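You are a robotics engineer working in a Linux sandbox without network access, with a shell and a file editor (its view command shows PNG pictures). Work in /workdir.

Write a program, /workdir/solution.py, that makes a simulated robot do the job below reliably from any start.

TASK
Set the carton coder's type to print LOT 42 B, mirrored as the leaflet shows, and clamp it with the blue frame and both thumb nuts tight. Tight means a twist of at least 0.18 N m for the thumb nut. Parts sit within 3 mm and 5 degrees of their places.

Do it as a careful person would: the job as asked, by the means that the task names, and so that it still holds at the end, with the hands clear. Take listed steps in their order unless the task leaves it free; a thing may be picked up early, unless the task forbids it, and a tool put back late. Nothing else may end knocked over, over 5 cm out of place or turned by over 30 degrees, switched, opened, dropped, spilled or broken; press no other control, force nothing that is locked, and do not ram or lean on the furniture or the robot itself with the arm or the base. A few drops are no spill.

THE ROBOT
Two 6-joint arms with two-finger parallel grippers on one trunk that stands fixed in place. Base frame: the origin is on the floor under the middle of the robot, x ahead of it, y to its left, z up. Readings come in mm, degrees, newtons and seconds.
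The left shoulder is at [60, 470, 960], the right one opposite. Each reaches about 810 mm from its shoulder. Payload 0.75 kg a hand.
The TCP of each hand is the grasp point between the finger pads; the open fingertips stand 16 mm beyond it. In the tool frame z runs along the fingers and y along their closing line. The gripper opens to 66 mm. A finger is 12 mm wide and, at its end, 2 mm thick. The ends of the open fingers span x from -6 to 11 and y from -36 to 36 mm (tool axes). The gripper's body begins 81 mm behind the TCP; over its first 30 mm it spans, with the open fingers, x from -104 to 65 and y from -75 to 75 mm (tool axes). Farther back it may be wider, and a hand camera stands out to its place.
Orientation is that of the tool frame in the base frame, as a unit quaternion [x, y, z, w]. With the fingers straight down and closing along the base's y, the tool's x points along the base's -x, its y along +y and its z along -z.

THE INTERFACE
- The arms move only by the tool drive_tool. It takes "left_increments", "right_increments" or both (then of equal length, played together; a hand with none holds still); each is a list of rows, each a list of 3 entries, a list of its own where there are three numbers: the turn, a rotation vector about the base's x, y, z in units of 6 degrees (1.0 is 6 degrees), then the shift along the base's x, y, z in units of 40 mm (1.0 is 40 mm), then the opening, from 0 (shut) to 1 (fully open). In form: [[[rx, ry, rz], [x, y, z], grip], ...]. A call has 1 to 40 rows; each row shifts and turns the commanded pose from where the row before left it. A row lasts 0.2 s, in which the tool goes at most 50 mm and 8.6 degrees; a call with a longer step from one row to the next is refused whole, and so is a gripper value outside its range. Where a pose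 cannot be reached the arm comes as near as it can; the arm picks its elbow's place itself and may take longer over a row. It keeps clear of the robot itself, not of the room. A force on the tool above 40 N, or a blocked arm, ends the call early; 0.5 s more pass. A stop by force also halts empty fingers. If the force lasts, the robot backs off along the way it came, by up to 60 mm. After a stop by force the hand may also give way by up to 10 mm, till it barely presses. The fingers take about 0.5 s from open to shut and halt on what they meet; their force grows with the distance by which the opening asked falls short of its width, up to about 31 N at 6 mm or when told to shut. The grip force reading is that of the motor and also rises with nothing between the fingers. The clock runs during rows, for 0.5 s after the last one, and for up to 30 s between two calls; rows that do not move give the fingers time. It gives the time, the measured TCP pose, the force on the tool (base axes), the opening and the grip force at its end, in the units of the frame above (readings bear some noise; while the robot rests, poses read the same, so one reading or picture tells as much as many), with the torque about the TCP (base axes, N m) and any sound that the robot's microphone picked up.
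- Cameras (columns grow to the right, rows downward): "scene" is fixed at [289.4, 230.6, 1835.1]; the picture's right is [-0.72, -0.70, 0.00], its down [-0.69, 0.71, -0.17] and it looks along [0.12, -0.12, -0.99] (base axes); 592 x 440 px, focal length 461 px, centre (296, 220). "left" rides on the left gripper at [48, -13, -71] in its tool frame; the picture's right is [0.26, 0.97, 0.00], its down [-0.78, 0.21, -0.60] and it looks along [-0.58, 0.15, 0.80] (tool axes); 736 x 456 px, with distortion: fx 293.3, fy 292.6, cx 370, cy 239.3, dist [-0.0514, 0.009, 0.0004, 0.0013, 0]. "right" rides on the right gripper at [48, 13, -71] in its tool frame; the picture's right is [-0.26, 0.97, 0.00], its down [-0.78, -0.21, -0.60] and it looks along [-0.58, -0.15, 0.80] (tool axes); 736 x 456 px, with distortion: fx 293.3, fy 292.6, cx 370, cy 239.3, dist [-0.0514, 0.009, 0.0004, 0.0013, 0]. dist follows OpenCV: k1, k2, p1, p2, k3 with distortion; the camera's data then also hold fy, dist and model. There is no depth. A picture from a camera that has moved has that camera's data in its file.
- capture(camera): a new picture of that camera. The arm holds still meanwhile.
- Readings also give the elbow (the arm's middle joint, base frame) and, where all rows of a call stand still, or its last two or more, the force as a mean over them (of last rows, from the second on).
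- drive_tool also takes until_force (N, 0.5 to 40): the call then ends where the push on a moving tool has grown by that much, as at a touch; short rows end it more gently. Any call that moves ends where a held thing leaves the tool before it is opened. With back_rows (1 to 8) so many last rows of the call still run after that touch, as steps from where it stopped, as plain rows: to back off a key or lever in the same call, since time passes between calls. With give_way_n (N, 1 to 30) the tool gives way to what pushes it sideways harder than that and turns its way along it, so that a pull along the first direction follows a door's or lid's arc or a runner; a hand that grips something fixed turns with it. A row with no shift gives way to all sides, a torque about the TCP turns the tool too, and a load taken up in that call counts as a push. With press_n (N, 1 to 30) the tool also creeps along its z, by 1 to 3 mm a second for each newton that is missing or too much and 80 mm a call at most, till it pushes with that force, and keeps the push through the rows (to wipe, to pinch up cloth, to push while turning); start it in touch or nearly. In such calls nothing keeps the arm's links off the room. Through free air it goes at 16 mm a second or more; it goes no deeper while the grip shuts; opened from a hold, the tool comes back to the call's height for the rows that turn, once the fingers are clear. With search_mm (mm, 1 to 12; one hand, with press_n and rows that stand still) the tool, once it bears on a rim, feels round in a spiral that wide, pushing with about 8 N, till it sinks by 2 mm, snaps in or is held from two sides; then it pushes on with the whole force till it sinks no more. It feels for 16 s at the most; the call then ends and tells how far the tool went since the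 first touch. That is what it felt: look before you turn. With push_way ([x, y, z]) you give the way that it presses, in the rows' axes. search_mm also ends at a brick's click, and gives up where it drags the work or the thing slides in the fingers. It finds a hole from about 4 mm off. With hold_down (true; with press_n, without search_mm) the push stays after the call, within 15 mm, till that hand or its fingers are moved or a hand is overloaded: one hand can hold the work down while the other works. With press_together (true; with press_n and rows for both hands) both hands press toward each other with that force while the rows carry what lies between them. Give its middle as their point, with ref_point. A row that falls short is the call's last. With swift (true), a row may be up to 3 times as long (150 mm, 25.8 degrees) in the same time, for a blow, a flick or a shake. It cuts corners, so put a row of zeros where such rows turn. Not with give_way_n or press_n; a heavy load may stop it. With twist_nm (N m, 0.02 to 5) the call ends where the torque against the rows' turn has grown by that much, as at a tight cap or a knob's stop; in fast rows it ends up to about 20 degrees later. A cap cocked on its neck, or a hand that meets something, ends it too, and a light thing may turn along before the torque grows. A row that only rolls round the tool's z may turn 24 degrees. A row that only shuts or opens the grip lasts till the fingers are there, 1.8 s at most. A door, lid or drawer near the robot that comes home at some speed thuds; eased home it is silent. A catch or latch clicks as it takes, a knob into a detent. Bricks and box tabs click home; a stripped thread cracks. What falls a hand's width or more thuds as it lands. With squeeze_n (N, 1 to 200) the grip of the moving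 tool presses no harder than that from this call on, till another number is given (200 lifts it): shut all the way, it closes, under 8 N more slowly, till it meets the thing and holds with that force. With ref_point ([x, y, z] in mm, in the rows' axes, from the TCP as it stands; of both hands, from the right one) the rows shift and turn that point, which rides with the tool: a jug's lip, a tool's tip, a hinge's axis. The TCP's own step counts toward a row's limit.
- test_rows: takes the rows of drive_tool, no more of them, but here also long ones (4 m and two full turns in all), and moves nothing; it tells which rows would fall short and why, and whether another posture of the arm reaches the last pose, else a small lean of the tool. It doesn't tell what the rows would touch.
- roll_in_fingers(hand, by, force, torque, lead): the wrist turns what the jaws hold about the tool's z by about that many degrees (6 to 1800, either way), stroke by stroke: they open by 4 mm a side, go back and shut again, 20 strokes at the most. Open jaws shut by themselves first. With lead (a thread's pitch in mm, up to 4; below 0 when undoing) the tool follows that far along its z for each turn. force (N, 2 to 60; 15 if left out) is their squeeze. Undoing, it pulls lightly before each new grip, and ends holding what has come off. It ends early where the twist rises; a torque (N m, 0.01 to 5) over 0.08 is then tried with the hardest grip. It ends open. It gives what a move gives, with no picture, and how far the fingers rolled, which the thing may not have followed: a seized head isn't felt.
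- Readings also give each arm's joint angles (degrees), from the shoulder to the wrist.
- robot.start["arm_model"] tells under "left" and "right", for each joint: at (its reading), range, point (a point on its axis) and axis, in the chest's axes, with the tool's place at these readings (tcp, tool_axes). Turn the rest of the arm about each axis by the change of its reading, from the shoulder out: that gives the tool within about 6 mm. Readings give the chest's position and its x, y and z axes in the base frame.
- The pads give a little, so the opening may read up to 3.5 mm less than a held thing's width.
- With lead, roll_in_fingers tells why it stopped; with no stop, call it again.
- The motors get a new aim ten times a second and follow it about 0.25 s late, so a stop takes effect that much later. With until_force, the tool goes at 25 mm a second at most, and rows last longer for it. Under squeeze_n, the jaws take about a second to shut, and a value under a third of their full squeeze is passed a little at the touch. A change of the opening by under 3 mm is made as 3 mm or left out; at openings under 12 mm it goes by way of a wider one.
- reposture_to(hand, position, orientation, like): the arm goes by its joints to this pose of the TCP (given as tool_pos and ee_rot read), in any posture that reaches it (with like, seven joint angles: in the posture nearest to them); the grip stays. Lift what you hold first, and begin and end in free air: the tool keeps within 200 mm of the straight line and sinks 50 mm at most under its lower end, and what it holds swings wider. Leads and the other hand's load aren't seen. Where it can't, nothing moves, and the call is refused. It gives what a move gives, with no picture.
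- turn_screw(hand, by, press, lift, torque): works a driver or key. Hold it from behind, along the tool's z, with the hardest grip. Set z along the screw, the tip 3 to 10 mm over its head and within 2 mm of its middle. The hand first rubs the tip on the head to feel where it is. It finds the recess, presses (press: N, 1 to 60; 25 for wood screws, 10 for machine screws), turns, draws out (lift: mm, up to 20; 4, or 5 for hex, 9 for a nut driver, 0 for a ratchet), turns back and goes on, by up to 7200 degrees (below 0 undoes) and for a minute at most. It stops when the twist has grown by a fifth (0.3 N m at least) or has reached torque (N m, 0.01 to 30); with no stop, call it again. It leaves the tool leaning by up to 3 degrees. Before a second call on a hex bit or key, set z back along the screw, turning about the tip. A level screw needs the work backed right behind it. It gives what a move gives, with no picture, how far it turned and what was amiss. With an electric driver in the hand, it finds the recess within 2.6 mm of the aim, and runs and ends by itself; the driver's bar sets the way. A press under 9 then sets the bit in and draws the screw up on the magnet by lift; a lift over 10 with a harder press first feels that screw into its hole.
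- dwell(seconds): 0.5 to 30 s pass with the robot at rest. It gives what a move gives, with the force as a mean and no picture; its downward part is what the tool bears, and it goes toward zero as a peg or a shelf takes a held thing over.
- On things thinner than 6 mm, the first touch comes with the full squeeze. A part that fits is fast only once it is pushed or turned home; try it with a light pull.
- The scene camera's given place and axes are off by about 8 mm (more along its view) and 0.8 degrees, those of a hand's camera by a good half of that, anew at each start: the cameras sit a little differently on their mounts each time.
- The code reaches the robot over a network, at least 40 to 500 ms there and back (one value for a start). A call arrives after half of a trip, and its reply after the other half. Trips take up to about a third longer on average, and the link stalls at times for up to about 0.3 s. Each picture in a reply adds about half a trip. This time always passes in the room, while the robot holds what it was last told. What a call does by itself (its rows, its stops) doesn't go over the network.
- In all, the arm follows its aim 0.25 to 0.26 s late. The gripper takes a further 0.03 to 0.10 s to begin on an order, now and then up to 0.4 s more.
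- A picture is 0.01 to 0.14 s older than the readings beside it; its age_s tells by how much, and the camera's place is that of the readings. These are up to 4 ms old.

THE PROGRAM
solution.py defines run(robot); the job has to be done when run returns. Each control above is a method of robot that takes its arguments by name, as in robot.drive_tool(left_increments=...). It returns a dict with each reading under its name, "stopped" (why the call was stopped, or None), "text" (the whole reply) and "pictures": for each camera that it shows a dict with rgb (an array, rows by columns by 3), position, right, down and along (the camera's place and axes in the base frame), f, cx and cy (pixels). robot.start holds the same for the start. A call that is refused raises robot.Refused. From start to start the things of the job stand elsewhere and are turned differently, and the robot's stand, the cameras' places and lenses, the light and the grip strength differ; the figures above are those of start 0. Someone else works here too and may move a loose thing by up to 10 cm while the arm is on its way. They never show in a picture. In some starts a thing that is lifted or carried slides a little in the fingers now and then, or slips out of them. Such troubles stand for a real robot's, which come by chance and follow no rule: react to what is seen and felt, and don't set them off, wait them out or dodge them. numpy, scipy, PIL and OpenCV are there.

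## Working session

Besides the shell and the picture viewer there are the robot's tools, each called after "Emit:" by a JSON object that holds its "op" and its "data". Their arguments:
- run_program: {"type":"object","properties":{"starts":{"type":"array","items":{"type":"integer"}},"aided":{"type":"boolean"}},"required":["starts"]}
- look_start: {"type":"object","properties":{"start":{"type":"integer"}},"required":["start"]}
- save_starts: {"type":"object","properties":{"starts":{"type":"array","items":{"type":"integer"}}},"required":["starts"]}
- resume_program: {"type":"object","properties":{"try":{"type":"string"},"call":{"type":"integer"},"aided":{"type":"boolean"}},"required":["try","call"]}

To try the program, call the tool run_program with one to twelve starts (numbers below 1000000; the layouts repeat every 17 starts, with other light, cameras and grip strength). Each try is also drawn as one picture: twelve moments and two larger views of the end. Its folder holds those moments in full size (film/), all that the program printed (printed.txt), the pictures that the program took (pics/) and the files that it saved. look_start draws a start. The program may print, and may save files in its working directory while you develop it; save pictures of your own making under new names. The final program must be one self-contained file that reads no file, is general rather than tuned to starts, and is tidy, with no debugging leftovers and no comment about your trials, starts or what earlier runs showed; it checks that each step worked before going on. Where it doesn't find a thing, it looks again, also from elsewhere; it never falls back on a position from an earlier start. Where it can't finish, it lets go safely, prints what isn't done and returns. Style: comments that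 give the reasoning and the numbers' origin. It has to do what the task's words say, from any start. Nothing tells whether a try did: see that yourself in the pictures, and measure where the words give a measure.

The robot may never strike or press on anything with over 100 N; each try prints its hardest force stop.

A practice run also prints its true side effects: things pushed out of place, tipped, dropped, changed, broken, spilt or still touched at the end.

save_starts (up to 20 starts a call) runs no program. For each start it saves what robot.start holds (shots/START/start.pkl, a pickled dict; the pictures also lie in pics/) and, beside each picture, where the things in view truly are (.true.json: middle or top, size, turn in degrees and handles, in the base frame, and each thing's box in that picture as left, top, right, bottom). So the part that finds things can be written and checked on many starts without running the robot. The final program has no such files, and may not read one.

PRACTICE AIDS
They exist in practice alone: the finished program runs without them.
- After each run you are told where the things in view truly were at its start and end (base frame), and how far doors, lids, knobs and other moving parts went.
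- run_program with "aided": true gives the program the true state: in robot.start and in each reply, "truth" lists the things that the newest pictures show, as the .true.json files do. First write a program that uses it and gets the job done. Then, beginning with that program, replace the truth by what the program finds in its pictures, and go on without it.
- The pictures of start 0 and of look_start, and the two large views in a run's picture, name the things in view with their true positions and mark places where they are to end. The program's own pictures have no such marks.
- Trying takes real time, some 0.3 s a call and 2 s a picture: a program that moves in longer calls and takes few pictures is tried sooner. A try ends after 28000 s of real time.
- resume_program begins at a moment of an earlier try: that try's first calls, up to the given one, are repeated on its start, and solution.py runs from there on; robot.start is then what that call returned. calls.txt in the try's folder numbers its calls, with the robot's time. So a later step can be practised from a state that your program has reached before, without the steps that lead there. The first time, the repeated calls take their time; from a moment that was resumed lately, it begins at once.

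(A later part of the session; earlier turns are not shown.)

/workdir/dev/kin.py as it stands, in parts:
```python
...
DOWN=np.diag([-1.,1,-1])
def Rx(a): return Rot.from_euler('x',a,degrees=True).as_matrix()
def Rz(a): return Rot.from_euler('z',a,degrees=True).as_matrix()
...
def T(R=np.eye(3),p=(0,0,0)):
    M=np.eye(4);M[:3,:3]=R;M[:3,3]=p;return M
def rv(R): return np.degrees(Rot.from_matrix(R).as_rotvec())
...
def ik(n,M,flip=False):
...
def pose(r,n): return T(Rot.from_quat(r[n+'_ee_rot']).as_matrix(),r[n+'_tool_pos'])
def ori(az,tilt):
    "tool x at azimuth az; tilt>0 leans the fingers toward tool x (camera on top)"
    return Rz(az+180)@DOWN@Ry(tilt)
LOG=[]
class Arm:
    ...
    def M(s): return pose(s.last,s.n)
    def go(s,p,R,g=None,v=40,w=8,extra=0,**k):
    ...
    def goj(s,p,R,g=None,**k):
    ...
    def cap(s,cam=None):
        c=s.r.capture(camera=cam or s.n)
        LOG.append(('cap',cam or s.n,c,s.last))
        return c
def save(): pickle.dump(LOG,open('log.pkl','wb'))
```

View /workdir/tmp/a.png

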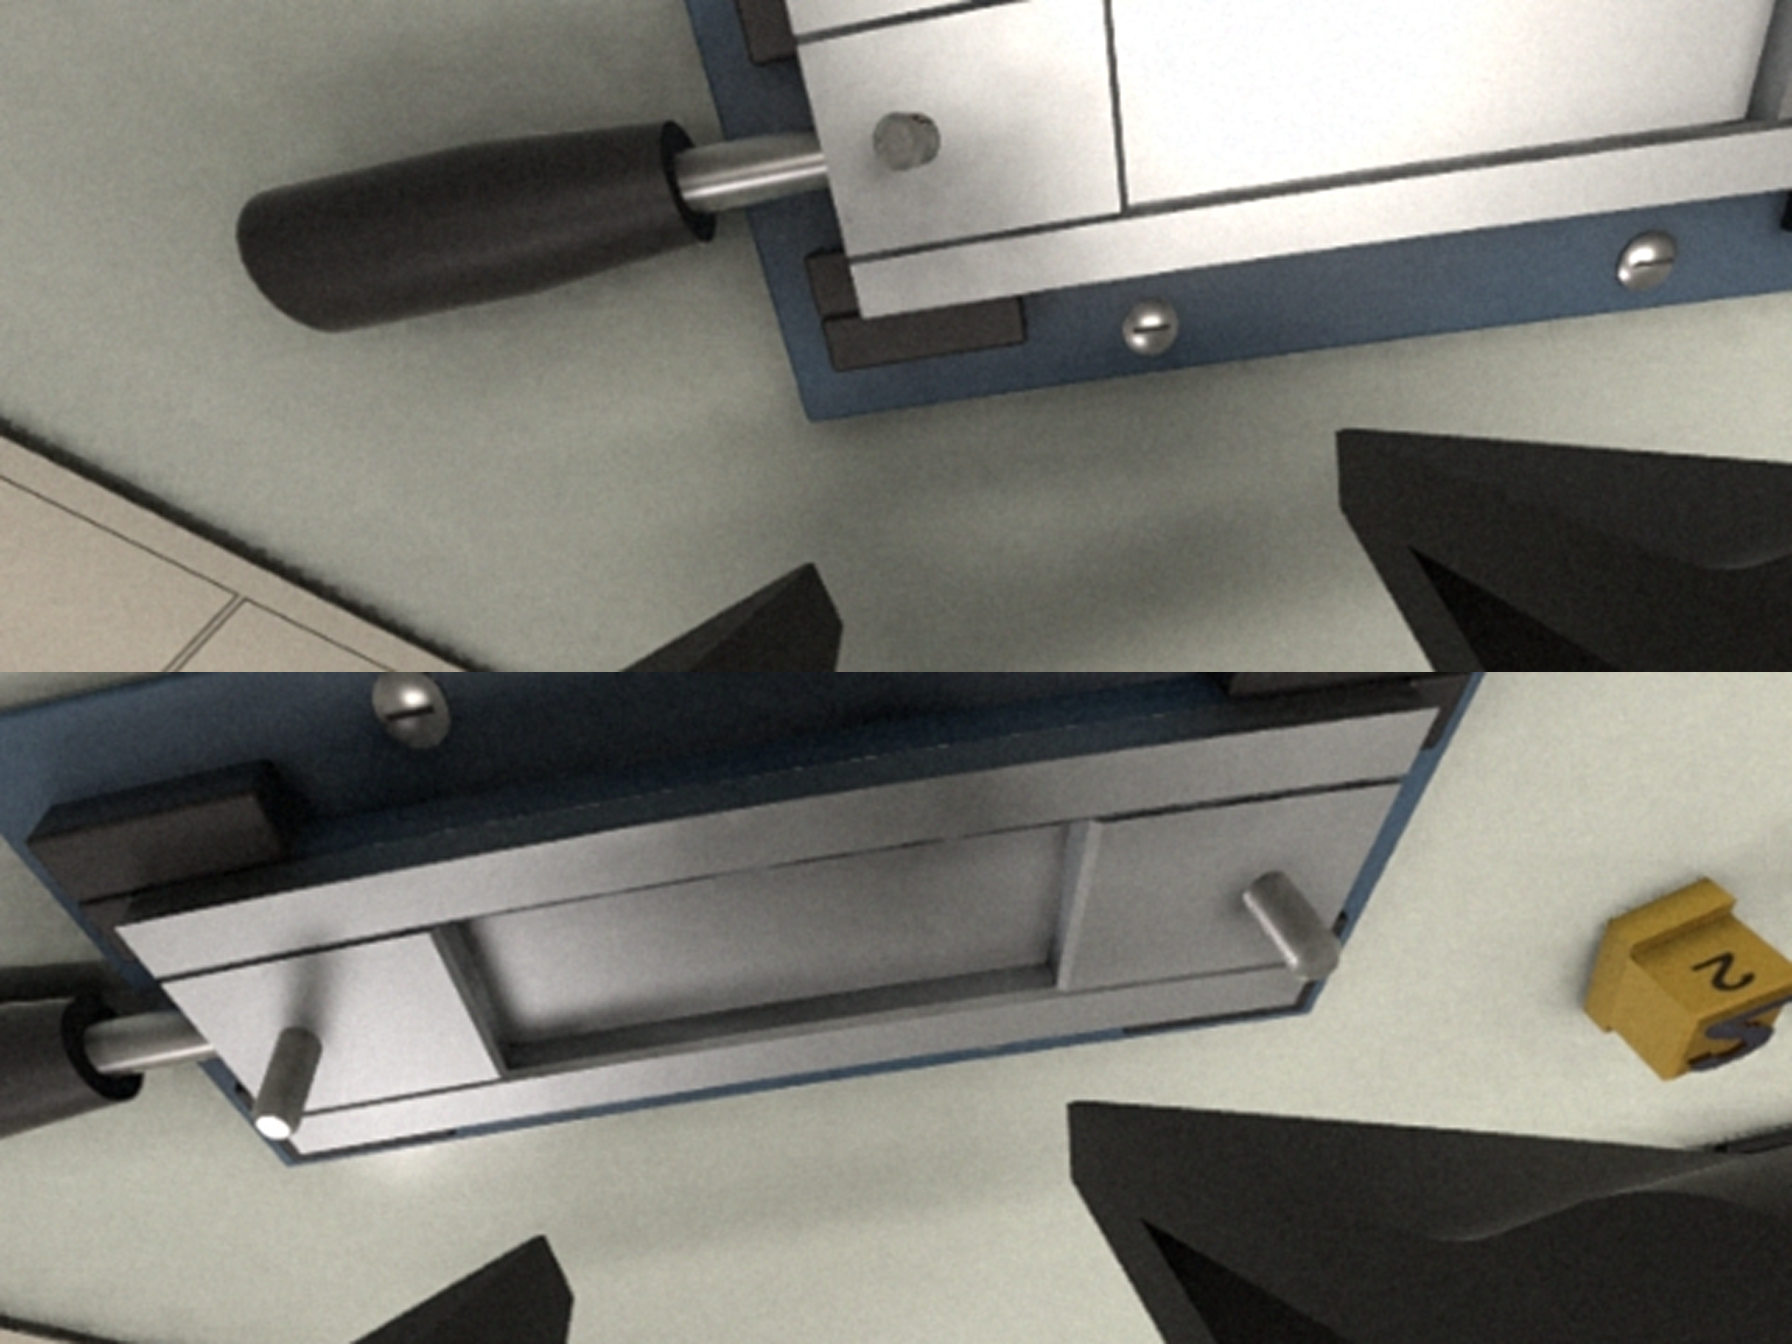

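```bash
cd /workdir; cat > dev/vis.py <<'E'
from kin import *
import cv2
from scipy.optimize import least_squares
np.set_printoptions(suppress=True,precision=2,linewidth=200)
inv=np.linalg.inv
def tf(M,P): return np.asarray(P,float)@M[:3,:3].T+M[:3,3]
def ex(x): return T(Rot.from_rotvec(np.radians(x[3:6])).as_matrix(),x[:3])
def lg(M): return np.r_[M[:3,3],rv(M[:3,:3])]
class Pic:
    def __init__(s,p):
        s.rgb=p['rgb'];s.f=np.array([p['f'],p.get('fy',p['f'])]);s.c=np.array([p['cx'],p['cy']]);s.d=np.array(p.get('dist',np.zeros(5)),float)
        u,_,v=np.linalg.svd(np.array([p['right'],p['down'],p['along']]).T)
        s.C=T(u@v,p['position'])
        im=cv2.GaussianBlur(s.rgb.astype(np.float32),(0,0),0.7);s.im=im
        s.ch={'g':im.mean(2),'y':(im[...,0]+im[...,1])/2-im[...,2],'b':im[...,2]-im[...,0],'r':im[...,0].copy()}
        s.K=np.array([[s.f[0],0,s.c[0]],[0,s.f[1],s.c[1]],[0,0,1]])
    def proj(s,P):
        P=np.asarray(P,float);z=np.maximum(P[...,2],1);x=P[...,0]/z;y=P[...,1]/z;r=x*x+y*y;k1,k2,p1,p2,k3=s.d
        g=1+r*(k1+r*(k2+r*k3))
        return np.stack([x*g+2*p1*x*y+p2*(r+2*x*x),y*g+p1*(r+2*y*y)+2*p2*x*y],-1)*s.f+s.c
    def ray(s,uv):
        n=cv2.undistortPointsIter(np.asarray(uv,float).reshape(-1,1,2),s.K,s.d,None,None,(3,30,1e-7)).reshape(-1,2)
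        return np.c_[n,np.ones(len(n))]
    def back(s,uv,M,z,ax=2):
        Mi=inv(M);d=s.ray(uv)@Mi[:3,:3].T;o=Mi[:3,3]
        return o+d*((z-o[ax])/d[:,ax])[:,None]
def samp(im,uv):
    uv=np.asarray(uv,np.float32);sh=uv.shape[:-1]
    return cv2.remap(im,uv.reshape(sh[0],-1,2),None,cv2.INTER_LINEAR,borderMode=cv2.BORDER_REPLICATE).reshape(sh+im.shape[2:])
def seg(a,b,step=3,m=1.0):
    a=np.array(a,float);b=np.array(b,float);l=np.linalg.norm(b-a);n=step if step>=6 else max(2,int(l/step))
    t=np.linspace(m/l,1-m/l,n)[:,None];return a+(b-a)*t,np.tile((b-a)/l,(n,1))
def measure(pic,P,D,ch,rng,thr=3):
    "P,D camera frame; edge has the higher value on the left of D seen in the picture (ccw outline from outside = inside)"
    uv=pic.proj(P);t=pic.proj(P+0.1*D)-uv;t/=np.linalg.norm(t,axis=1)[:,None]+1e-12;n=np.c_[t[:,1],-t[:,0]]
    s=np.arange(-rng-1,rng+1.01,0.5)
    pr=sum(samp(pic.ch[ch],uv[:,None]+n[:,None]*s[None,:,None]+k*t[:,None]) for k in(-1.5,0,1.5))/3
    g=pr[:,2:]-pr[:,:-2];s=s[1:-1]
    i=np.argmax((g*np.exp(-0.5*(s/rng)**2))[:,1:-1],1)+1;a=np.arange(len(i));g0,g1,g2=g[a,i-1],g[a,i],g[a,i+1]
    off=s[i]+0.5*np.clip(0.5*(g0-g2)/np.minimum(g0-2*g1+g2,-1e-6),-1,1)
    h,w=pic.rgb.shape[:2]
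    ok=(g1>thr)&(uv[:,0]>3)&(uv[:,0]<w-4)&(uv[:,1]>3)&(uv[:,1]<h-4)&(P[:,2]>10)
    if hasattr(pic,'mask'): ok&=samp(pic.mask,uv[:,None])[:,0]==0
    return uv+n*off[:,None],n,ok
def draw(pic,uvs,sc=2,box=None,col=(0,0,255)):
    im=pic.rgb[...,::-1];o=np.zeros(2)
    if box is not None:
        o=np.array(box[:2]);im=cv2.warpAffine(np.ascontiguousarray(im),np.float32([[1,0,-box[0]],[0,1,-box[1]]]),(box[2],box[3]))
    im=cv2.resize(im,None,fx=sc,fy=sc,interpolation=cv2.INTER_CUBIC)
    for u in uvs:
        if np.abs(u).max()<3000: cv2.circle(im,tuple(np.round(((u-o+0.5)*sc-0.5)*16).astype(int)),14,col,-1,cv2.LINE_AA,4)
    return im
def grid(ims,cols,f):
    ims=list(ims)
    while len(ims)%cols: ims.append(ims[0]*0)
    cv2.imwrite(f,np.vstack([np.hstack(ims[i:i+cols]) for i in range(0,len(ims),cols)]))
def caps(run,cam):
    L=pickle.load(open(f'/workdir/runs/{run}/log.pkl','rb'));o=[]
    for i,e in enumerate(L):
        if e[0]=='cap' and e[1]==cam:
            p=Pic(e[2]['pictures'][cam]);p.r=e[3];p.tag=L[i+1][1] if i+1<len(L) and L[i+1][0]=='obj' else None;o.append(p)
    return o
E
cat > tmp/h0.py <<'E'
import sys;sys.path.insert(0,'dev')
from vis import *
p=caps('004_start3','right')[11]
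uv=np.array([(243,137),(724,62),(703,189),(287,243)])/1.3
H=T(Rz(-98),[482,-179,750])@T(p=[-48,0,0])
M0=inv(p.C)@H
X=np.array([[80,-21,18],[-80,-21,18],[-80,21,18],[80,21,18.]])
print(p.proj(tf(M0,X)),uv)
s=least_squares(lambda x:(p.proj(tf(M0@ex(x),X))-uv).ravel(),np.zeros(6));print(s.x,s.fun);M=M0@ex(s.x)
print(p.back(np.array([(198,83),(285,264)])/1.3,M,4))
print(p.back(np.array([(357,142),(603,103),(600,176),(373,209),(296,190),(675,135)])/1.3,M,18))
print(p.back(np.array([(278,202),(697,145)])/1.3,M,40))
print(p.back(np.array([(357,75),(579,39),(402,236),(579,213)])/1.3,M,5))
E
python3 tmp/h0.py
```

```text
[[183.06  90.46]
 [554.51  40.09]
 [534.65 141.25]
 [220.16 175.82]] [[186.92 105.38]
 [556.92  47.69]
 [540.77 145.38]
 [220.77 186.92]]
[-1.11  4.43  3.17  2.56 -0.99  1.03] [-0.81 -1.75 -0.18 -1.37 -0.87  1.82  2.08  1.75]
[[ 96.49 -39.02   4.  ]
 [ 94.45  34.65   4.  ]]
[[ 41.03 -12.46  18.  ]
 [-42.39 -13.13  18.  ]
 [-42.04  10.68  18.  ]
 [ 42.28  11.45  18.  ]
 [ 68.63   0.21  18.  ]
 [-67.34  -0.18  18.  ]]
[[ 64.37  -1.86  40.  ]
 [-64.3   -1.38  40.  ]]
[[ 38.66 -32.11   5.  ]
 [-37.48 -32.04   5.  ]
 [ 37.69  28.69   5.  ]
 [-37.33  28.68   5.  ]]
```

```bash
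cd /workdir; cat > tmp/h1.py <<'E'
import sys;sys.path.insert(0,'dev')
from vis import *
from scipy.sparse import lil_matrix
PS=caps('005_start3','right')
med=np.percentile(np.array([p.ch['g'] for p in PS[:17]+caps('004_start3','right')[:33]]),90,axis=0)
mask=cv2.dilate((med<85).astype(np.uint8),np.ones((11,11)))
for p in PS:p.mask=mask
H=T(Rz(-98),[482,-179,750])@T(p=[-48,0,0])
def rect(x0,x1,y0,y1,z,n=(30,12),inside=True):
    c=[(x0,y0),(x1,y0),(x1,y1),(x0,y1)];o=[]
    z=np.broadcast_to(z,4)
    for i in range(4):
        P,D=seg((*c[i],z[i]),(*c[(i+1)%4],z[i]),n[i%2],2);o.append((P,D if inside else -D))
    return np.vstack([a for a,b in o]),np.vstack([b for a,b in o])
def model(g,cam):
    px,py,bx,by,bz,ox,oy,pz=g
    z=np.where([cam[1]<-py,cam[0]>px,cam[1]>py,cam[0]<-px],0,pz)
    return [rect(-px,px,-py,py,z,inside=False)+('r',),rect(-bx+ox,bx+ox,-by+oy,by+oy,bz)+('r',)]
g=np.array([95,37,80,20.5,18,0,0,4.])
def fit(p,M,g,rngs):
    for rng in rngs:
        mod=model(g,inv(M)[:3,3]);ms=[measure(p,tf(M,P),D@M[:3,:3].T,ch,rng,6) for P,D,ch in mod]
        P=np.vstack([m[0] for m in mod]);uv,n,ok=[np.concatenate(a) for a in zip(*ms)]
        s=least_squares(lambda x:np.r_[((p.proj(tf(M@ex(x),P[ok]))-uv[ok])*n[ok]).sum(1),x*0.03*rng],np.zeros(6),loss='cauchy',f_scale=max(0.4,rng/8));M=M@ex(s.x)
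    return M,uv,n,ok,np.median(np.abs(s.fun))
Ms=[fit(p,inv(p.C)@H,g,[25,18,12,8,5])[0] for p in PS]
N=17
for it in range(3):
    F=[fit(p,M,g,[4,3]) for p,M in zip(PS[:N],Ms)]
    def res(x):
        gg=x[:8].copy();gg[2]=80;o=[]
        for i,(p,(M,uv,n,ok,_)) in enumerate(zip(PS,F)):
            P=np.vstack([m[0] for m in model(gg,inv(M)[:3,3])])
            o.append((((p.proj(tf(M@ex(x[12+6*i:18+6*i]),P[ok]))-p.c)*(1+x[8]/100)+p.c+x[9:11]-uv[ok])*n[ok]).sum(1)+x[11])
        return np.concatenate(o)
    s=least_squares(res,np.r_[g,np.zeros(4+6*N)],loss='cauchy',f_scale=0.3,max_nfev=25);g=s.x[:8].copy();g[2]=80
    print(s.x[:12],np.median(np.abs(s.fun)))
    for i in range(N): Ms[i]=F[i][0]
F=[fit(p,M,g,[5,3,2]) for p,M in zip(PS,Ms)];Ms=[f[0] for f in F]
for p,f in zip(PS,F):
    Mt=pose(p.r,'right');E=inv(Mt)@p.C;true=H@inv(f[0])@inv(E)
    print(np.array(p.r['right_joint angles'])[[0,1,3,4,5,6]],(true-Mt)[:3,3],rv(true[:3,:3]@Mt[:3,:3].T),round(f[4],2),f[3].sum())
pickle.dump((Ms,g),open('tmp/h1.pkl','wb'))
# orthographic views of the top
ims=[]
for i in [1,2,3,5,8,9,13,14,15,16]:
    X,Y=np.meshgrid(np.arange(-90,90,0.2),np.arange(25,-25,-0.2));ims.append(samp(PS[i].rgb,PS[i].proj(tf(Ms[i],np.dstack([X,Y,X*0+g[4]]))))[...,::-1].copy())
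    for x in range(-80,81,10): ims[-1][::4,(x+90)*5]=(0,0,255)
    for y in (-20,-10,0,10,20): ims[-1][(25-y)*5,::4]=(0,0,255)
grid(ims,2,'tmp/a.png')
E
time python3 tmp/h1.py
```

```text
[98.14 38.51 80.   20.3  17.31  0.01  0.02 -0.16  0.09 -0.52 -0.15 -0.09] 0.06733809908600512
[ 98.13  38.5  211.01  20.31  19.58   0.02   0.01   2.06   0.3   -0.55   0.15  -0.07] 0.059901452830949053
[  98.13   38.5  2380.47   20.31   19.58    0.01    0.01    2.06    0.29   -0.52    0.1    -0.07] 0.057447055110295873
[38.  43.5 53.9  0.  84.  38. ] [-1.64 -1.13 -4.28] [ 0.96  0.31 -1.04] 0.07 160
[36.6 52.7 48.1  0.  80.9 36.7] [-2.62 -1.4  -2.03] [ 0.88  0.28 -1.1 ] 0.08 144
[30.3 49.2 58.5  0.  74.7 30.7] [-3.68  0.75 -1.68] [ 0.93  0.02 -1.14] 0.05 78
[ 43.6  38.1  81.9 -23.7  46.3  57.5] [-3.81 -1.06 -2.16] [ 1.12  0.36 -0.93] 0.09 135
[35.  47.4 58.   9.9 77.5 81.9] [-4.16  1.   -1.75] [ 1.08  0.01 -1.2 ] 0.08 132
[ 37.9  47.4  58.2   0.3  76.9 135.6] [-4.13  5.91 -1.99] [ 1.11 -0.34 -1.11] 0.07 117
[ 30.3  36.1  84.9  32.2  46.6 108.8] [-3.38  3.17 -1.  ] [ 0.9  -0.17 -1.53] 0.07 165
[ 30.7  36.9  84.5  32.7  45.1 108.7] [-3.72  2.86 -0.51] [ 0.9  -0.17 -1.5 ] 0.08 164
[ 37.8  43.8  53.4   0.4  84.3 135.8] [-4.39  6.15 -4.34] [ 0.94 -0.33 -1.03] 0.06 122
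[ 38.   44.6  55.4   0.   80.9 -11.3] [ 2.15 -0.93 -3.62] [ 0.55  0.23 -1.08] 0.09 134
[ 38.   46.5  59.   -0.2  75.2 -43.1] [ 4.05  1.28 -2.2 ] [ 0.31  0.12 -1.1 ] 0.06 123
[ 40.7  51.8  51.1  -0.2  78.5 -41.8] [ 4.26  0.12 -1.81] [ 0.38  0.06 -1.06] 0.05 107
[ 38.4  47.7  59.    0.1  75.5 -91.6] [ 4.99  4.99 -2.23] [ 0.31 -0.19 -1.09] 0.07 103
[  39.3   44.5   64.9   -0.1   73.  -139.8] [ 2.3   8.31 -2.01] [ 0.57 -0.54 -1.13] 0.08 144
[  49.3   30.8   95.2  -35.    41.3 -106.7] [ 0.52  8.27 -1.89] [ 0.9  -0.41 -0.97] 0.06 143
[  46.    30.4   84.6  -28.    49.5 -118.9] [-0.41  8.51 -3.65] [ 0.73 -0.36 -0.92] 0.06 114
[ 37.5  41.5  70.7  22.3  53.9 122.5] [-3.38  1.28 -1.06] [ 1.06 -0.19 -1.4 ] 0.07 157
[ 37.5  41.5  70.7  22.3  53.8 122.5] [-3.44  1.22 -1.15] [ 1.07 -0.19 -1.4 ] 0.07 158
[ 37.6  41.5  70.7  22.1  53.7 122.5] [-3.5   1.47 -1.34] [ 1.06 -0.19 -1.4 ] 0.07 157
[ 37.8  41.5  70.7  22.   53.7 122.5] [-3.31  1.3  -1.16] [ 1.1  -0.21 -1.4 ] 0.09 157
[ 35.7  41.5  70.7  22.1  53.8 122.6] [-3.94  1.81 -1.09] [ 1.08 -0.14 -1.4 ] 0.07 165
[ 35.7  41.5  70.7  22.1  53.8 122.6] [-3.94  1.87 -1.12] [ 1.04 -0.15 -1.41] 0.07 164
[ 35.6  41.5  70.7  22.1  53.8 122.6] [-3.99  2.   -1.21] [ 1.04 -0.15 -1.41] 0.07 166
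[ 35.4  41.5  70.7  22.1  53.8 122.5] [-3.73  2.18 -1.11] [ 1.07 -0.12 -1.4 ] 0.07 164
[ 35.4  43.1  71.   22.2  53.4 122.5] [-3.61  2.24 -0.46] [ 1.06 -0.19 -1.41] 0.08 163
[ 35.4  43.2  71.2  22.3  53.  122.4] [-3.84  2.26 -0.48] [ 1.09 -0.16 -1.44] 0.08 161
[ 35.4  43.5  71.5  22.4  53.2 122.2] [-3.55  2.4  -0.04] [ 1.04 -0.18 -1.43] 0.07 159
[ 35.4  43.6  71.5  22.4  52.9 122.2] [-3.62  2.25 -0.28] [ 1.06 -0.21 -1.44] 0.08 159
[ 35.4  42.6  71.5  22.5  52.8 122.2] [-3.72  2.07 -0.31] [ 1.08 -0.16 -1.42] 0.07 162
[ 35.4  42.6  71.5  22.5  53.3 122.2] [-3.61  2.14 -0.43] [ 1.04 -0.18 -1.43] 0.07 161
[ 35.4  42.5  71.5  22.4  53.2 122.2] [-3.81  2.22 -0.68] [ 1.08 -0.19 -1.43] 0.07 163
[ 35.4  42.5  71.5  22.4  53.4 122.2] [-3.76  2.17 -0.6 ] [ 1.06 -0.17 -1.42] 0.07 161
[ 35.4  42.4  73.2  22.3  53.3 122.2] [-3.46  2.55 -0.17] [ 1.05 -0.25 -1.45] 0.06 156
[ 35.4  42.4  73.6  22.3  53.1 122.2] [-3.47  2.81 -0.02] [ 1.02 -0.27 -1.44] 0.06 157
[ 35.4  42.3  74.2  22.4  52.7 122.2] [-3.35  2.59 -0.18] [ 1.04 -0.25 -1.44] 0.07 156
[ 35.4  42.3  74.1  22.3  53.3 122.4] [-3.31  2.7   0.07] [ 1.05 -0.27 -1.45] 0.07 155
[ 35.4  42.3  71.7  22.4  53.5 122.4] [-3.73  2.21 -0.79] [ 1.02 -0.18 -1.43] 0.07 161
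[ 35.4  42.3  71.5  22.3  53.5 122.4] [-3.85  2.24 -0.57] [ 1.07 -0.19 -1.43] 0.08 163
[ 35.4  42.3  71.4  22.6  53.4 122.3] [-3.43  2.03 -0.69] [ 1.06 -0.19 -1.43] 0.07 163
[ 35.4  42.3  71.3  22.6  52.7 122.3] [-3.86  1.89 -0.78] [ 1.06 -0.15 -1.41] 0.07 164
[ 35.4  42.3  71.3  24.2  53.2 122.3] [-3.56  2.22 -0.8 ] [ 1.02 -0.19 -1.44] 0.07 160
[ 35.4  42.3  71.4  24.8  53.1 122.3] [-3.61  1.75 -0.57] [ 1.01 -0.15 -1.46] 0.07 159
[ 35.4  42.3  71.4  24.9  53.2 122.3] [-3.32  1.87 -0.63] [ 1.01 -0.17 -1.46] 0.06 159
[ 35.4  42.3  71.4  25.8  53.4 122.1] [-3.33  1.7  -0.75] [ 0.97 -0.21 -1.48] 0.07 158
[ 35.4  42.3  71.5  23.4  53.1 122.1] [-3.83  2.12 -0.68] [ 1.03 -0.16 -1.45] 0.06 160
[ 35.4  42.3  71.5  23.   53.2 122.1] [-3.44  2.06 -0.64] [ 1.05 -0.18 -1.43] 0.06 161
[ 35.4  42.3  71.5  22.6  53.4 122.1] [-3.92  2.27 -0.58] [ 1.05 -0.18 -1.42] 0.07 162
[ 35.4  42.3  71.5  22.3  52.7 122.1] [-3.84  1.88 -0.59] [ 1.05 -0.16 -1.41] 0.07 164
[ 35.4  42.3  71.5  22.4  55.5 122.1] [-3.35  2.4  -0.55] [ 1.   -0.2  -1.42] 0.06 158
[ 35.4  42.3  71.5  22.4  55.5 122.1] [-3.37  2.42 -0.52] [ 1.   -0.21 -1.43] 0.07 158
[ 35.4  42.3  71.5  22.4  55.9 122.3] [-3.54  2.24 -0.55] [ 1.03 -0.26 -1.46] 0.08 156
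[ 35.4  42.3  71.5  22.6  56.1 122. ] [-3.36  2.41 -0.48] [ 1.01 -0.23 -1.43] 0.08 155
[ 35.4  42.3  71.5  22.6  54.1 122. ] [-3.67  2.36 -0.61] [ 1.07 -0.2  -1.45] 0.06 159
[ 35.4  42.3  71.4  22.6  54.1 122. ] [-3.6   2.1  -0.62] [ 1.05 -0.21 -1.43] 0.07 159
[ 35.4  42.3  71.4  22.6  53.  122. ] [-3.69  2.1  -0.68] [ 1.09 -0.18 -1.42] 0.07 165
[ 35.4  42.3  71.4  22.6  53.1 122. ] [-3.64  2.2  -0.72] [ 1.06 -0.15 -1.42] 0.07 166
[ 35.4  42.3  71.4  22.4  53.2 124.1] [-3.46  2.32 -0.55] [ 1.07 -0.18 -1.42] 0.07 164
[ 35.4  42.3  71.4  22.5  53.2 124.2] [-3.5   2.3  -0.55] [ 1.07 -0.17 -1.42] 0.07 162
[ 35.4  42.3  71.4  22.5  53.  124.8] [-3.74  2.21 -0.77] [ 1.05 -0.18 -1.43] 0.06 162
[ 35.4  42.3  71.5  22.3  53.3 126. ] [-3.62  2.5  -0.56] [ 1.04 -0.18 -1.43] 0.07 159
[ 35.4  42.3  71.5  22.3  52.9 123.9] [-3.85  2.36 -0.55] [ 1.07 -0.17 -1.43] 0.07 164
[ 35.4  42.3  71.5  22.3  52.9 123.4] [-3.62  2.4  -0.61] [ 1.05 -0.17 -1.41] 0.08 165
[ 35.4  42.3  71.5  22.3  52.9 122.9] [-3.85  2.17 -0.87] [ 1.08 -0.17 -1.42] 0.07 164
[ 35.4  42.3  71.5  22.3  52.9 122.4] [-3.83  2.17 -0.81] [ 1.07 -0.16 -1.41] 0.06 165
real	0m20.837s
user	0m23.571s
sys	0m1.253s
```

View /workdir/tmp/a.png

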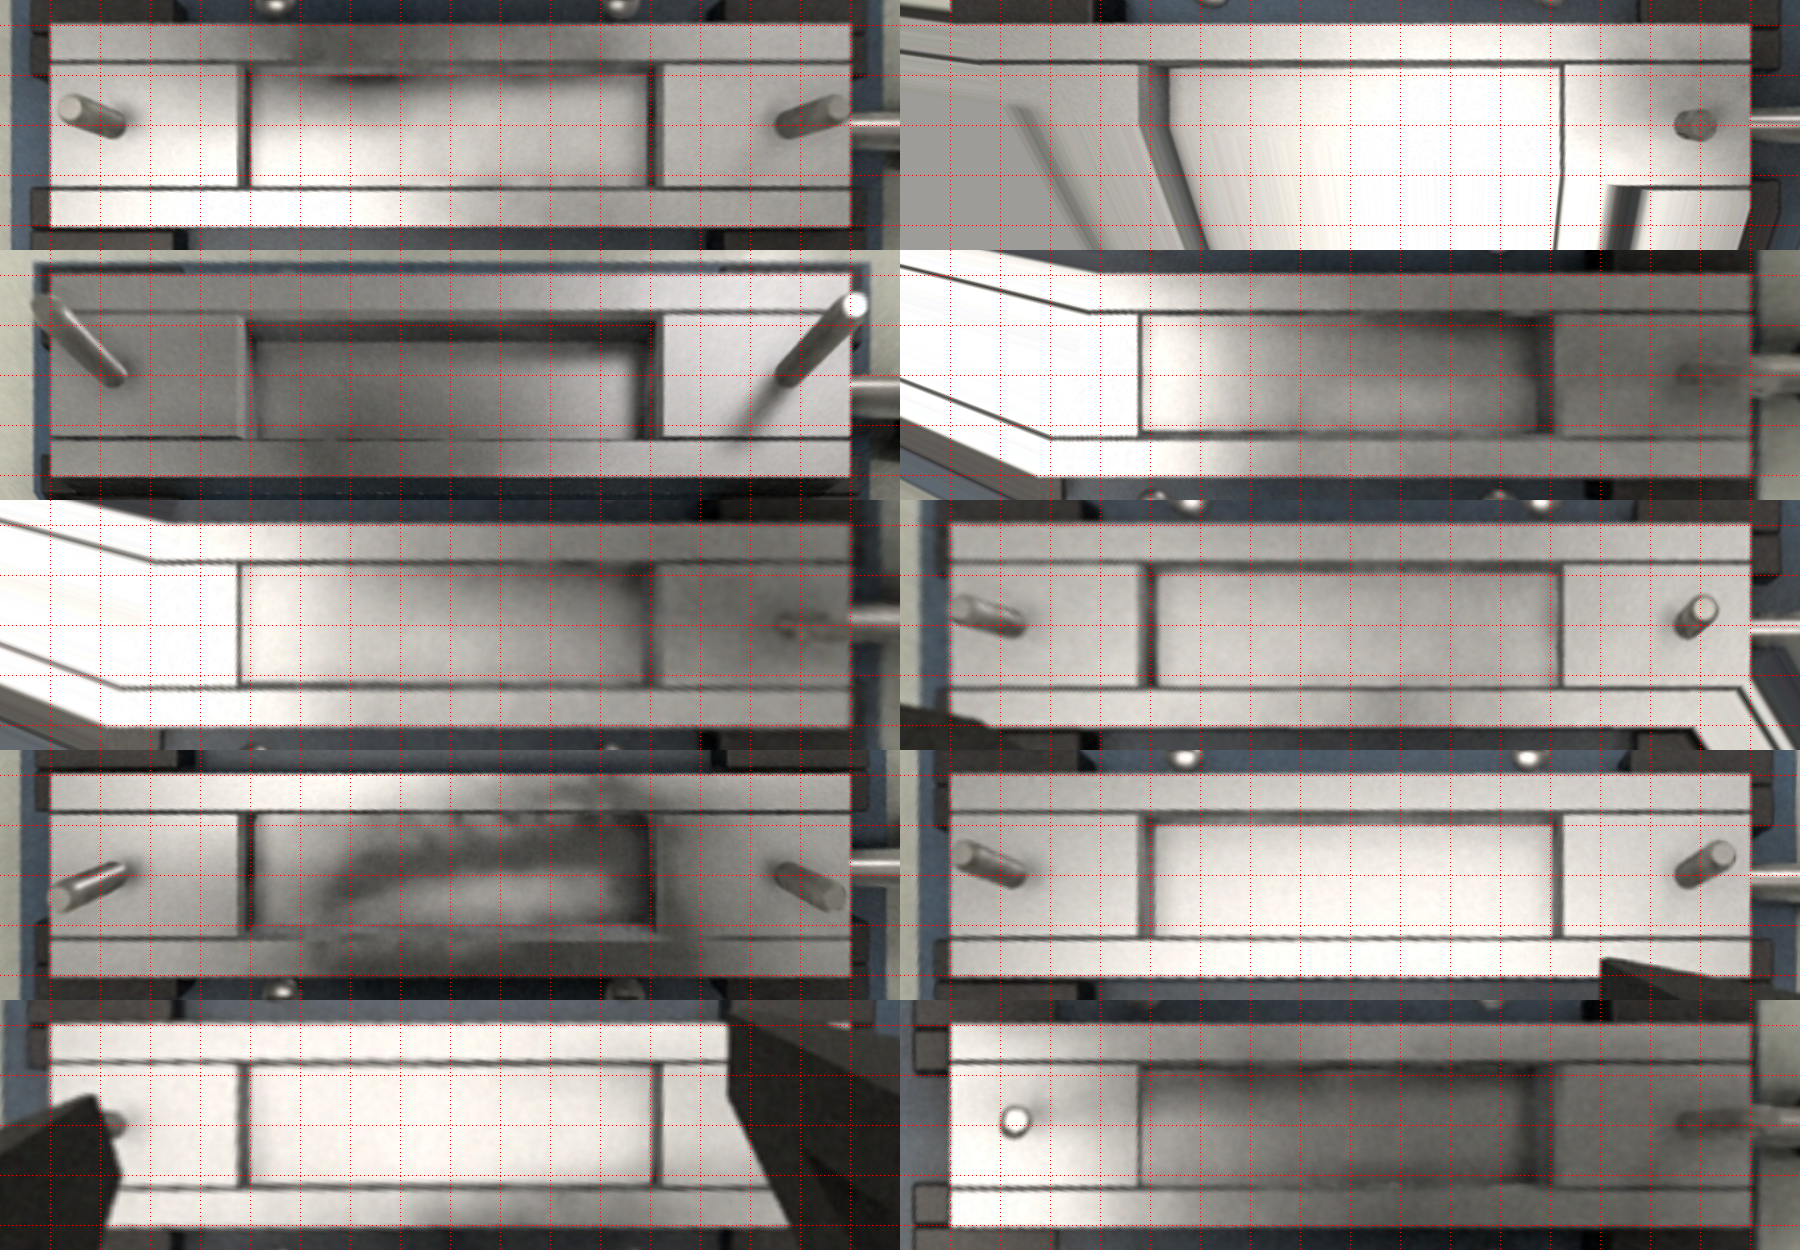

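```bash
cd /workdir; cat > solution.py <<'E'
import sys;sys.path.insert(0,'/workdir/dev')
from kin import *
import kin,io,contextlib
def run(robot):
  with contextlib.redirect_stdout(open('out.txt','w')):
    L=Arm(robot,'left');R=Arm(robot,'right');rng=np.random.default_rng(1)
    park={'left':[300,480,1050],'right':[220,-480,1080]}
    for A in (L,R): A.goj(park[A.n],DOWN)
    tr={t['name']:t for t in R.cap('scene')['truth']};LOG.append(('truth',tr))
    t=tr['type holder'];H=T(Rz(t['yaw']),t['centre'])@T(p=[-45,0,0]);h=H[:3,3]
    for A in (L,R):
        V=[];k=0
        while len(V)<26 and k<100000:
            k+=1
            Ro=ori(rng.uniform(0,360),rng.uniform(-15,40))@Rx(rng.uniform(-25,25))
            d=Ro@np.array([rng.uniform(-0.5,-0.15),rng.uniform(-0.3,0.3),0.9]);d/=np.linalg.norm(d)
            p=h-d*rng.uniform(150,260)-Ro@[48,0,-71]
            q=ik(A.n,T(Ro,p))
            if q is None or q[2]<35 or abs(q[5])>165 or q[4]<25 or q[4]>115 or p[2]<h[2]+95 : continue
            if max((np.linalg.inv(H)@np.r_[p+Ro@v,1])[0] for v in np.array([[0,0,0],[-104,0,-110],[0,0,-200]]))>150: continue
            V.append((q[5],p,Ro))
        V.sort(key=lambda v:v[0])
        for _,p,Ro in V: A.goj(p,Ro);A.go(p,Ro);A.cap();LOG.append(('obj','h'))
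        if A is R:
            t=tr['clamp frame'];c=np.array(t['centre'])
            A.goj(c+[0,0,200],ori(t['yaw']+180,0))
            for az,ti in [(180,0),(180,25),(220,0),(270,20),(270,-15),(320,0),(360,0),(360,25)]:
                Ro=ori(t['yaw']+az,ti);d=Ro@np.array([-0.25,0,0.95]);p=c+[0,0,0]-d*(140/abs(d[2]))-Ro@[48,0,-71]
                if A.goj(p,Ro): A.go(p,Ro);A.cap();LOG.append(('obj','f'))
        for g in [0.66,0.33,0,1]:
            A.goj(h+[-60,0,150],ori(180+np.sign(A.n=='right')*60-30,0),g=g);A.go(A.c[:3,3],A.c[:3,:3],extra=2);A.cap();LOG.append(('obj','g'))
        A.goj(park[A.n],DOWN)
    save()
E
```

```text
(no output)
```

Emit:
{"op": "run_program", "data": {"starts": [9,23,32], "aided": true}}

```text
start 9: the program crashed; ended at 6 s after 3 calls; force stops 0; side effects: none; picture: runs/006_start9/film.png
truly, at the start (base frame, mm): letter b type block middle [295.0, 231.0, 763.0], turned 169.0 degrees; figure two type block middle [354.0, -110.0, 763.0], turned 30.0 degrees; figure four type block middle [287.0, 135.0, 763.0], turned 103.0 degrees; word lot type block middle [381.0, 327.0, 763.0], turned 0.0 degrees; clamp frame middle [309.0, -236.0, 764.0], turned -64.0 degrees; thumb nut middle [506.0, 94.0, 761.0], turned 140.0 degrees; thumb nut middle [284.0, 84.0, 761.0], turned 2.0 degrees; figure seven type block middle [336.0, -8.0, 771.0], turned -96.0 degrees; type holder middle [463.0, -90.0, 771.0], turned -96.0 degrees; frame rest middle [309.0, -236.0, 755.0], turned -64.0 degrees; figure one type block middle [344.0, 83.0, 771.0], turned -96.0 degrees; letter a type block middle [356.0, 197.0, 771.0], turned -96.0 degrees; type board middle [346.0, 98.0, 753.0], turned -96.0 degrees; rear open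 box tuck flap middle [669.0, -199.0, 921.0], turned to 62.0 degrees (shut 10.0, open 80.0); leaflet middle [480.0, -411.0, 882.0], turned -141.0 degrees; rear open box lid middle [688.0, -198.0, 865.0], turned to 115.0 degrees (shut 0.0, open 115.0)
truly, at the end (base frame, mm): letter b type block middle [295.0, 231.0, 763.0], turned 169.0 degrees; figure two type block middle [354.0, -110.0, 763.0], turned 30.0 degrees; figure four type block middle [287.0, 135.0, 763.0], turned 103.0 degrees; word lot type block middle [381.0, 327.0, 763.0], turned 0.0 degrees; clamp frame middle [309.0, -236.0, 764.0], turned -64.0 degrees; thumb nut middle [506.0, 94.0, 761.0], turned 140.0 degrees; thumb nut middle [284.0, 84.0, 761.0], turned 2.0 degrees; leaflet middle [480.0, -411.0, 882.0], turned -141.0 degrees; letter a type block middle [356.0, 197.0, 771.0], turned -96.0 degrees; frame rest middle [309.0, -236.0, 755.0], turned -64.0 degrees
truly, parts that move: rear open box tuck flap turns from 10 (shut) to 80 (open) degrees: 62 at the start, 62 to 62 on the way, 62 at the end; rear open box lid turns from 0 (shut) to 115 (open) degrees: 115 at the start, 115 to 115 on the way, 115 at the end
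Traceback (most recent call last):
  File "solution.py", line 10, in run
    t=tr['type holder'];H=T(Rz(t['yaw']),t['centre'])@T(p=[-45,0,0]);h=H[:3,3]
      ~~^^^^^^^^^^^^^^^
KeyError: 'type holder'

start 23: the program crashed; ended at 6 s after 3 calls; force stops 0; side effects: none; picture: runs/006_start23/film.png
truly, at the start (base frame, mm): letter b type block middle [504.0, 185.0, 768.0], turned 17.0 degrees; figure two type block middle [546.0, 148.0, 762.0], turned 44.0 degrees; figure four type block middle [568.0, 174.0, 768.0], turned 179.0 degrees; word lot type block middle [330.0, 2.0, 768.0], turned -169.0 degrees; clamp frame middle [416.0, -115.0, 770.0], turned -81.0 degrees; thumb nut middle [584.0, 123.0, 767.0], turned 147.0 degrees; thumb nut middle [460.0, 43.0, 767.0], turned -114.0 degrees; figure one type block middle [417.0, 155.0, 776.0], turned -101.0 degrees; letter a type block middle [439.0, 267.0, 776.0], turned -101.0 degrees; type board middle [420.0, 169.0, 759.0], turned -101.0 degrees; figure seven type block middle [400.0, 65.0, 776.0], turned -101.0 degrees; type holder middle [519.0, -28.0, 776.0], turned -101.0 degrees; frame rest middle [416.0, -115.0, 761.0], turned -81.0 degrees; marker pen middle [681.0, 193.0, 764.0], turned -3.0 degrees; marker cap middle [682.0, 245.0, 763.0], turned -3.0 degrees; leaflet middle [506.0, -350.0, 887.0], turned -146.0 degrees
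truly, at the end (base frame, mm): letter b type block middle [504.0, 185.0, 768.0], turned 17.0 degrees; figure two type block middle [546.0, 148.0, 762.0], turned 44.0 degrees; figure four type block middle [568.0, 174.0, 768.0], turned 179.0 degrees; word lot type block middle [330.0, 2.0, 768.0], turned -169.0 degrees; clamp frame middle [416.0, -115.0, 770.0], turned -81.0 degrees; thumb nut middle [584.0, 123.0, 767.0], turned 147.0 degrees; thumb nut middle [460.0, 43.0, 767.0], turned -114.0 degrees; letter a type block middle [439.0, 267.0, 776.0], turned -101.0 degrees; leaflet middle [506.0, -350.0, 887.0], turned -146.0 degrees; figure one type block middle [417.0, 155.0, 776.0], turned -101.0 degrees; type board middle [420.0, 169.0, 759.0], turned -101.0 degrees
Traceback (most recent call last):
  File "solution.py", line 10, in run
    t=tr['type holder'];H=T(Rz(t['yaw']),t['centre'])@T(p=[-45,0,0]);h=H[:3,3]
      ~~^^^^^^^^^^^^^^^
KeyError: 'type holder'

start 32: the program crashed; ended at 7 s after 3 calls; force stops 0; side effects: none; picture: runs/006_start32/film.png
truly, at the start (base frame, mm): letter b type block middle [361.0, 170.0, 754.0], turned -128.0 degrees; figure two type block middle [296.0, -67.0, 748.0], turned 169.0 degrees; figure four type block middle [353.0, 32.0, 754.0], turned 86.0 degrees; word lot type block middle [477.0, 292.0, 754.0], turned -167.0 degrees; clamp frame middle [250.0, -191.0, 755.0], turned -94.0 degrees; thumb nut middle [395.0, 117.0, 752.0], turned -105.0 degrees; thumb nut middle [397.0, 236.0, 752.0], turned -132.0 degrees; type holder middle [423.0, -62.0, 762.0], turned -96.0 degrees; letter a type block middle [316.0, 225.0, 762.0], turned -96.0 degrees; figure seven type block middle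 [296.0, 20.0, 762.0], turned -96.0 degrees; frame rest middle [250.0, -191.0, 746.0], turned -94.0 degrees; figure one type block middle [305.0, 111.0, 762.0], turned -96.0 degrees; type board middle [306.0, 126.0, 744.0], turned -96.0 degrees; rear open box tuck flap middle [628.0, -172.0, 912.0], turned to 62.0 degrees (shut 10.0, open 80.0); leaflet middle [439.0, -384.0, 873.0], turned -141.0 degrees; marker cap middle [560.0, 225.0, 749.0], turned 2.0 degrees
truly, at the end (base frame, mm): letter b type block middle [361.0, 170.0, 754.0], turned -128.0 degrees; figure two type block middle [296.0, -67.0, 748.0], turned 169.0 degrees; figure four type block middle [353.0, 32.0, 754.0], turned 86.0 degrees; word lot type block middle [477.0, 292.0, 754.0], turned -167.0 degrees; clamp frame middle [250.0, -191.0, 755.0], turned -94.0 degrees; thumb nut middle [395.0, 117.0, 752.0], turned -105.0 degrees; thumb nut middle [397.0, 236.0, 752.0], turned -132.0 degrees; leaflet middle [439.0, -384.0, 873.0], turned -141.0 degrees; letter a type block middle [316.0, 225.0, 762.0], turned -96.0 degrees; frame rest middle [250.0, -191.0, 746.0], turned -94.0 degrees
truly, parts that move: rear open box tuck flap turns from 10 (shut) to 80 (open) degrees: 62 at the start, 62 to 62 on the way, 62 at the end; rear open box lid turns from 0 (shut) to 115 (open) degrees: 115 at the start, 115 to 115 on the way, 115 at the end
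Traceback (most recent call last):
  File "solution.py", line 10, in run
    t=tr['type holder'];H=T(Rz(t['yaw']),t['centre'])@T(p=[-45,0,0]);h=H[:3,3]
      ~~^^^^^^^^^^^^^^^
KeyError: 'type holder'
```

```bash
cd /workdir; sed -i "s/for t in R.cap('scene')\['truth'\]}/for t in R.cap('scene')['truth']+robot.start['truth']}/" solution.py
```

```text
(no output)
```

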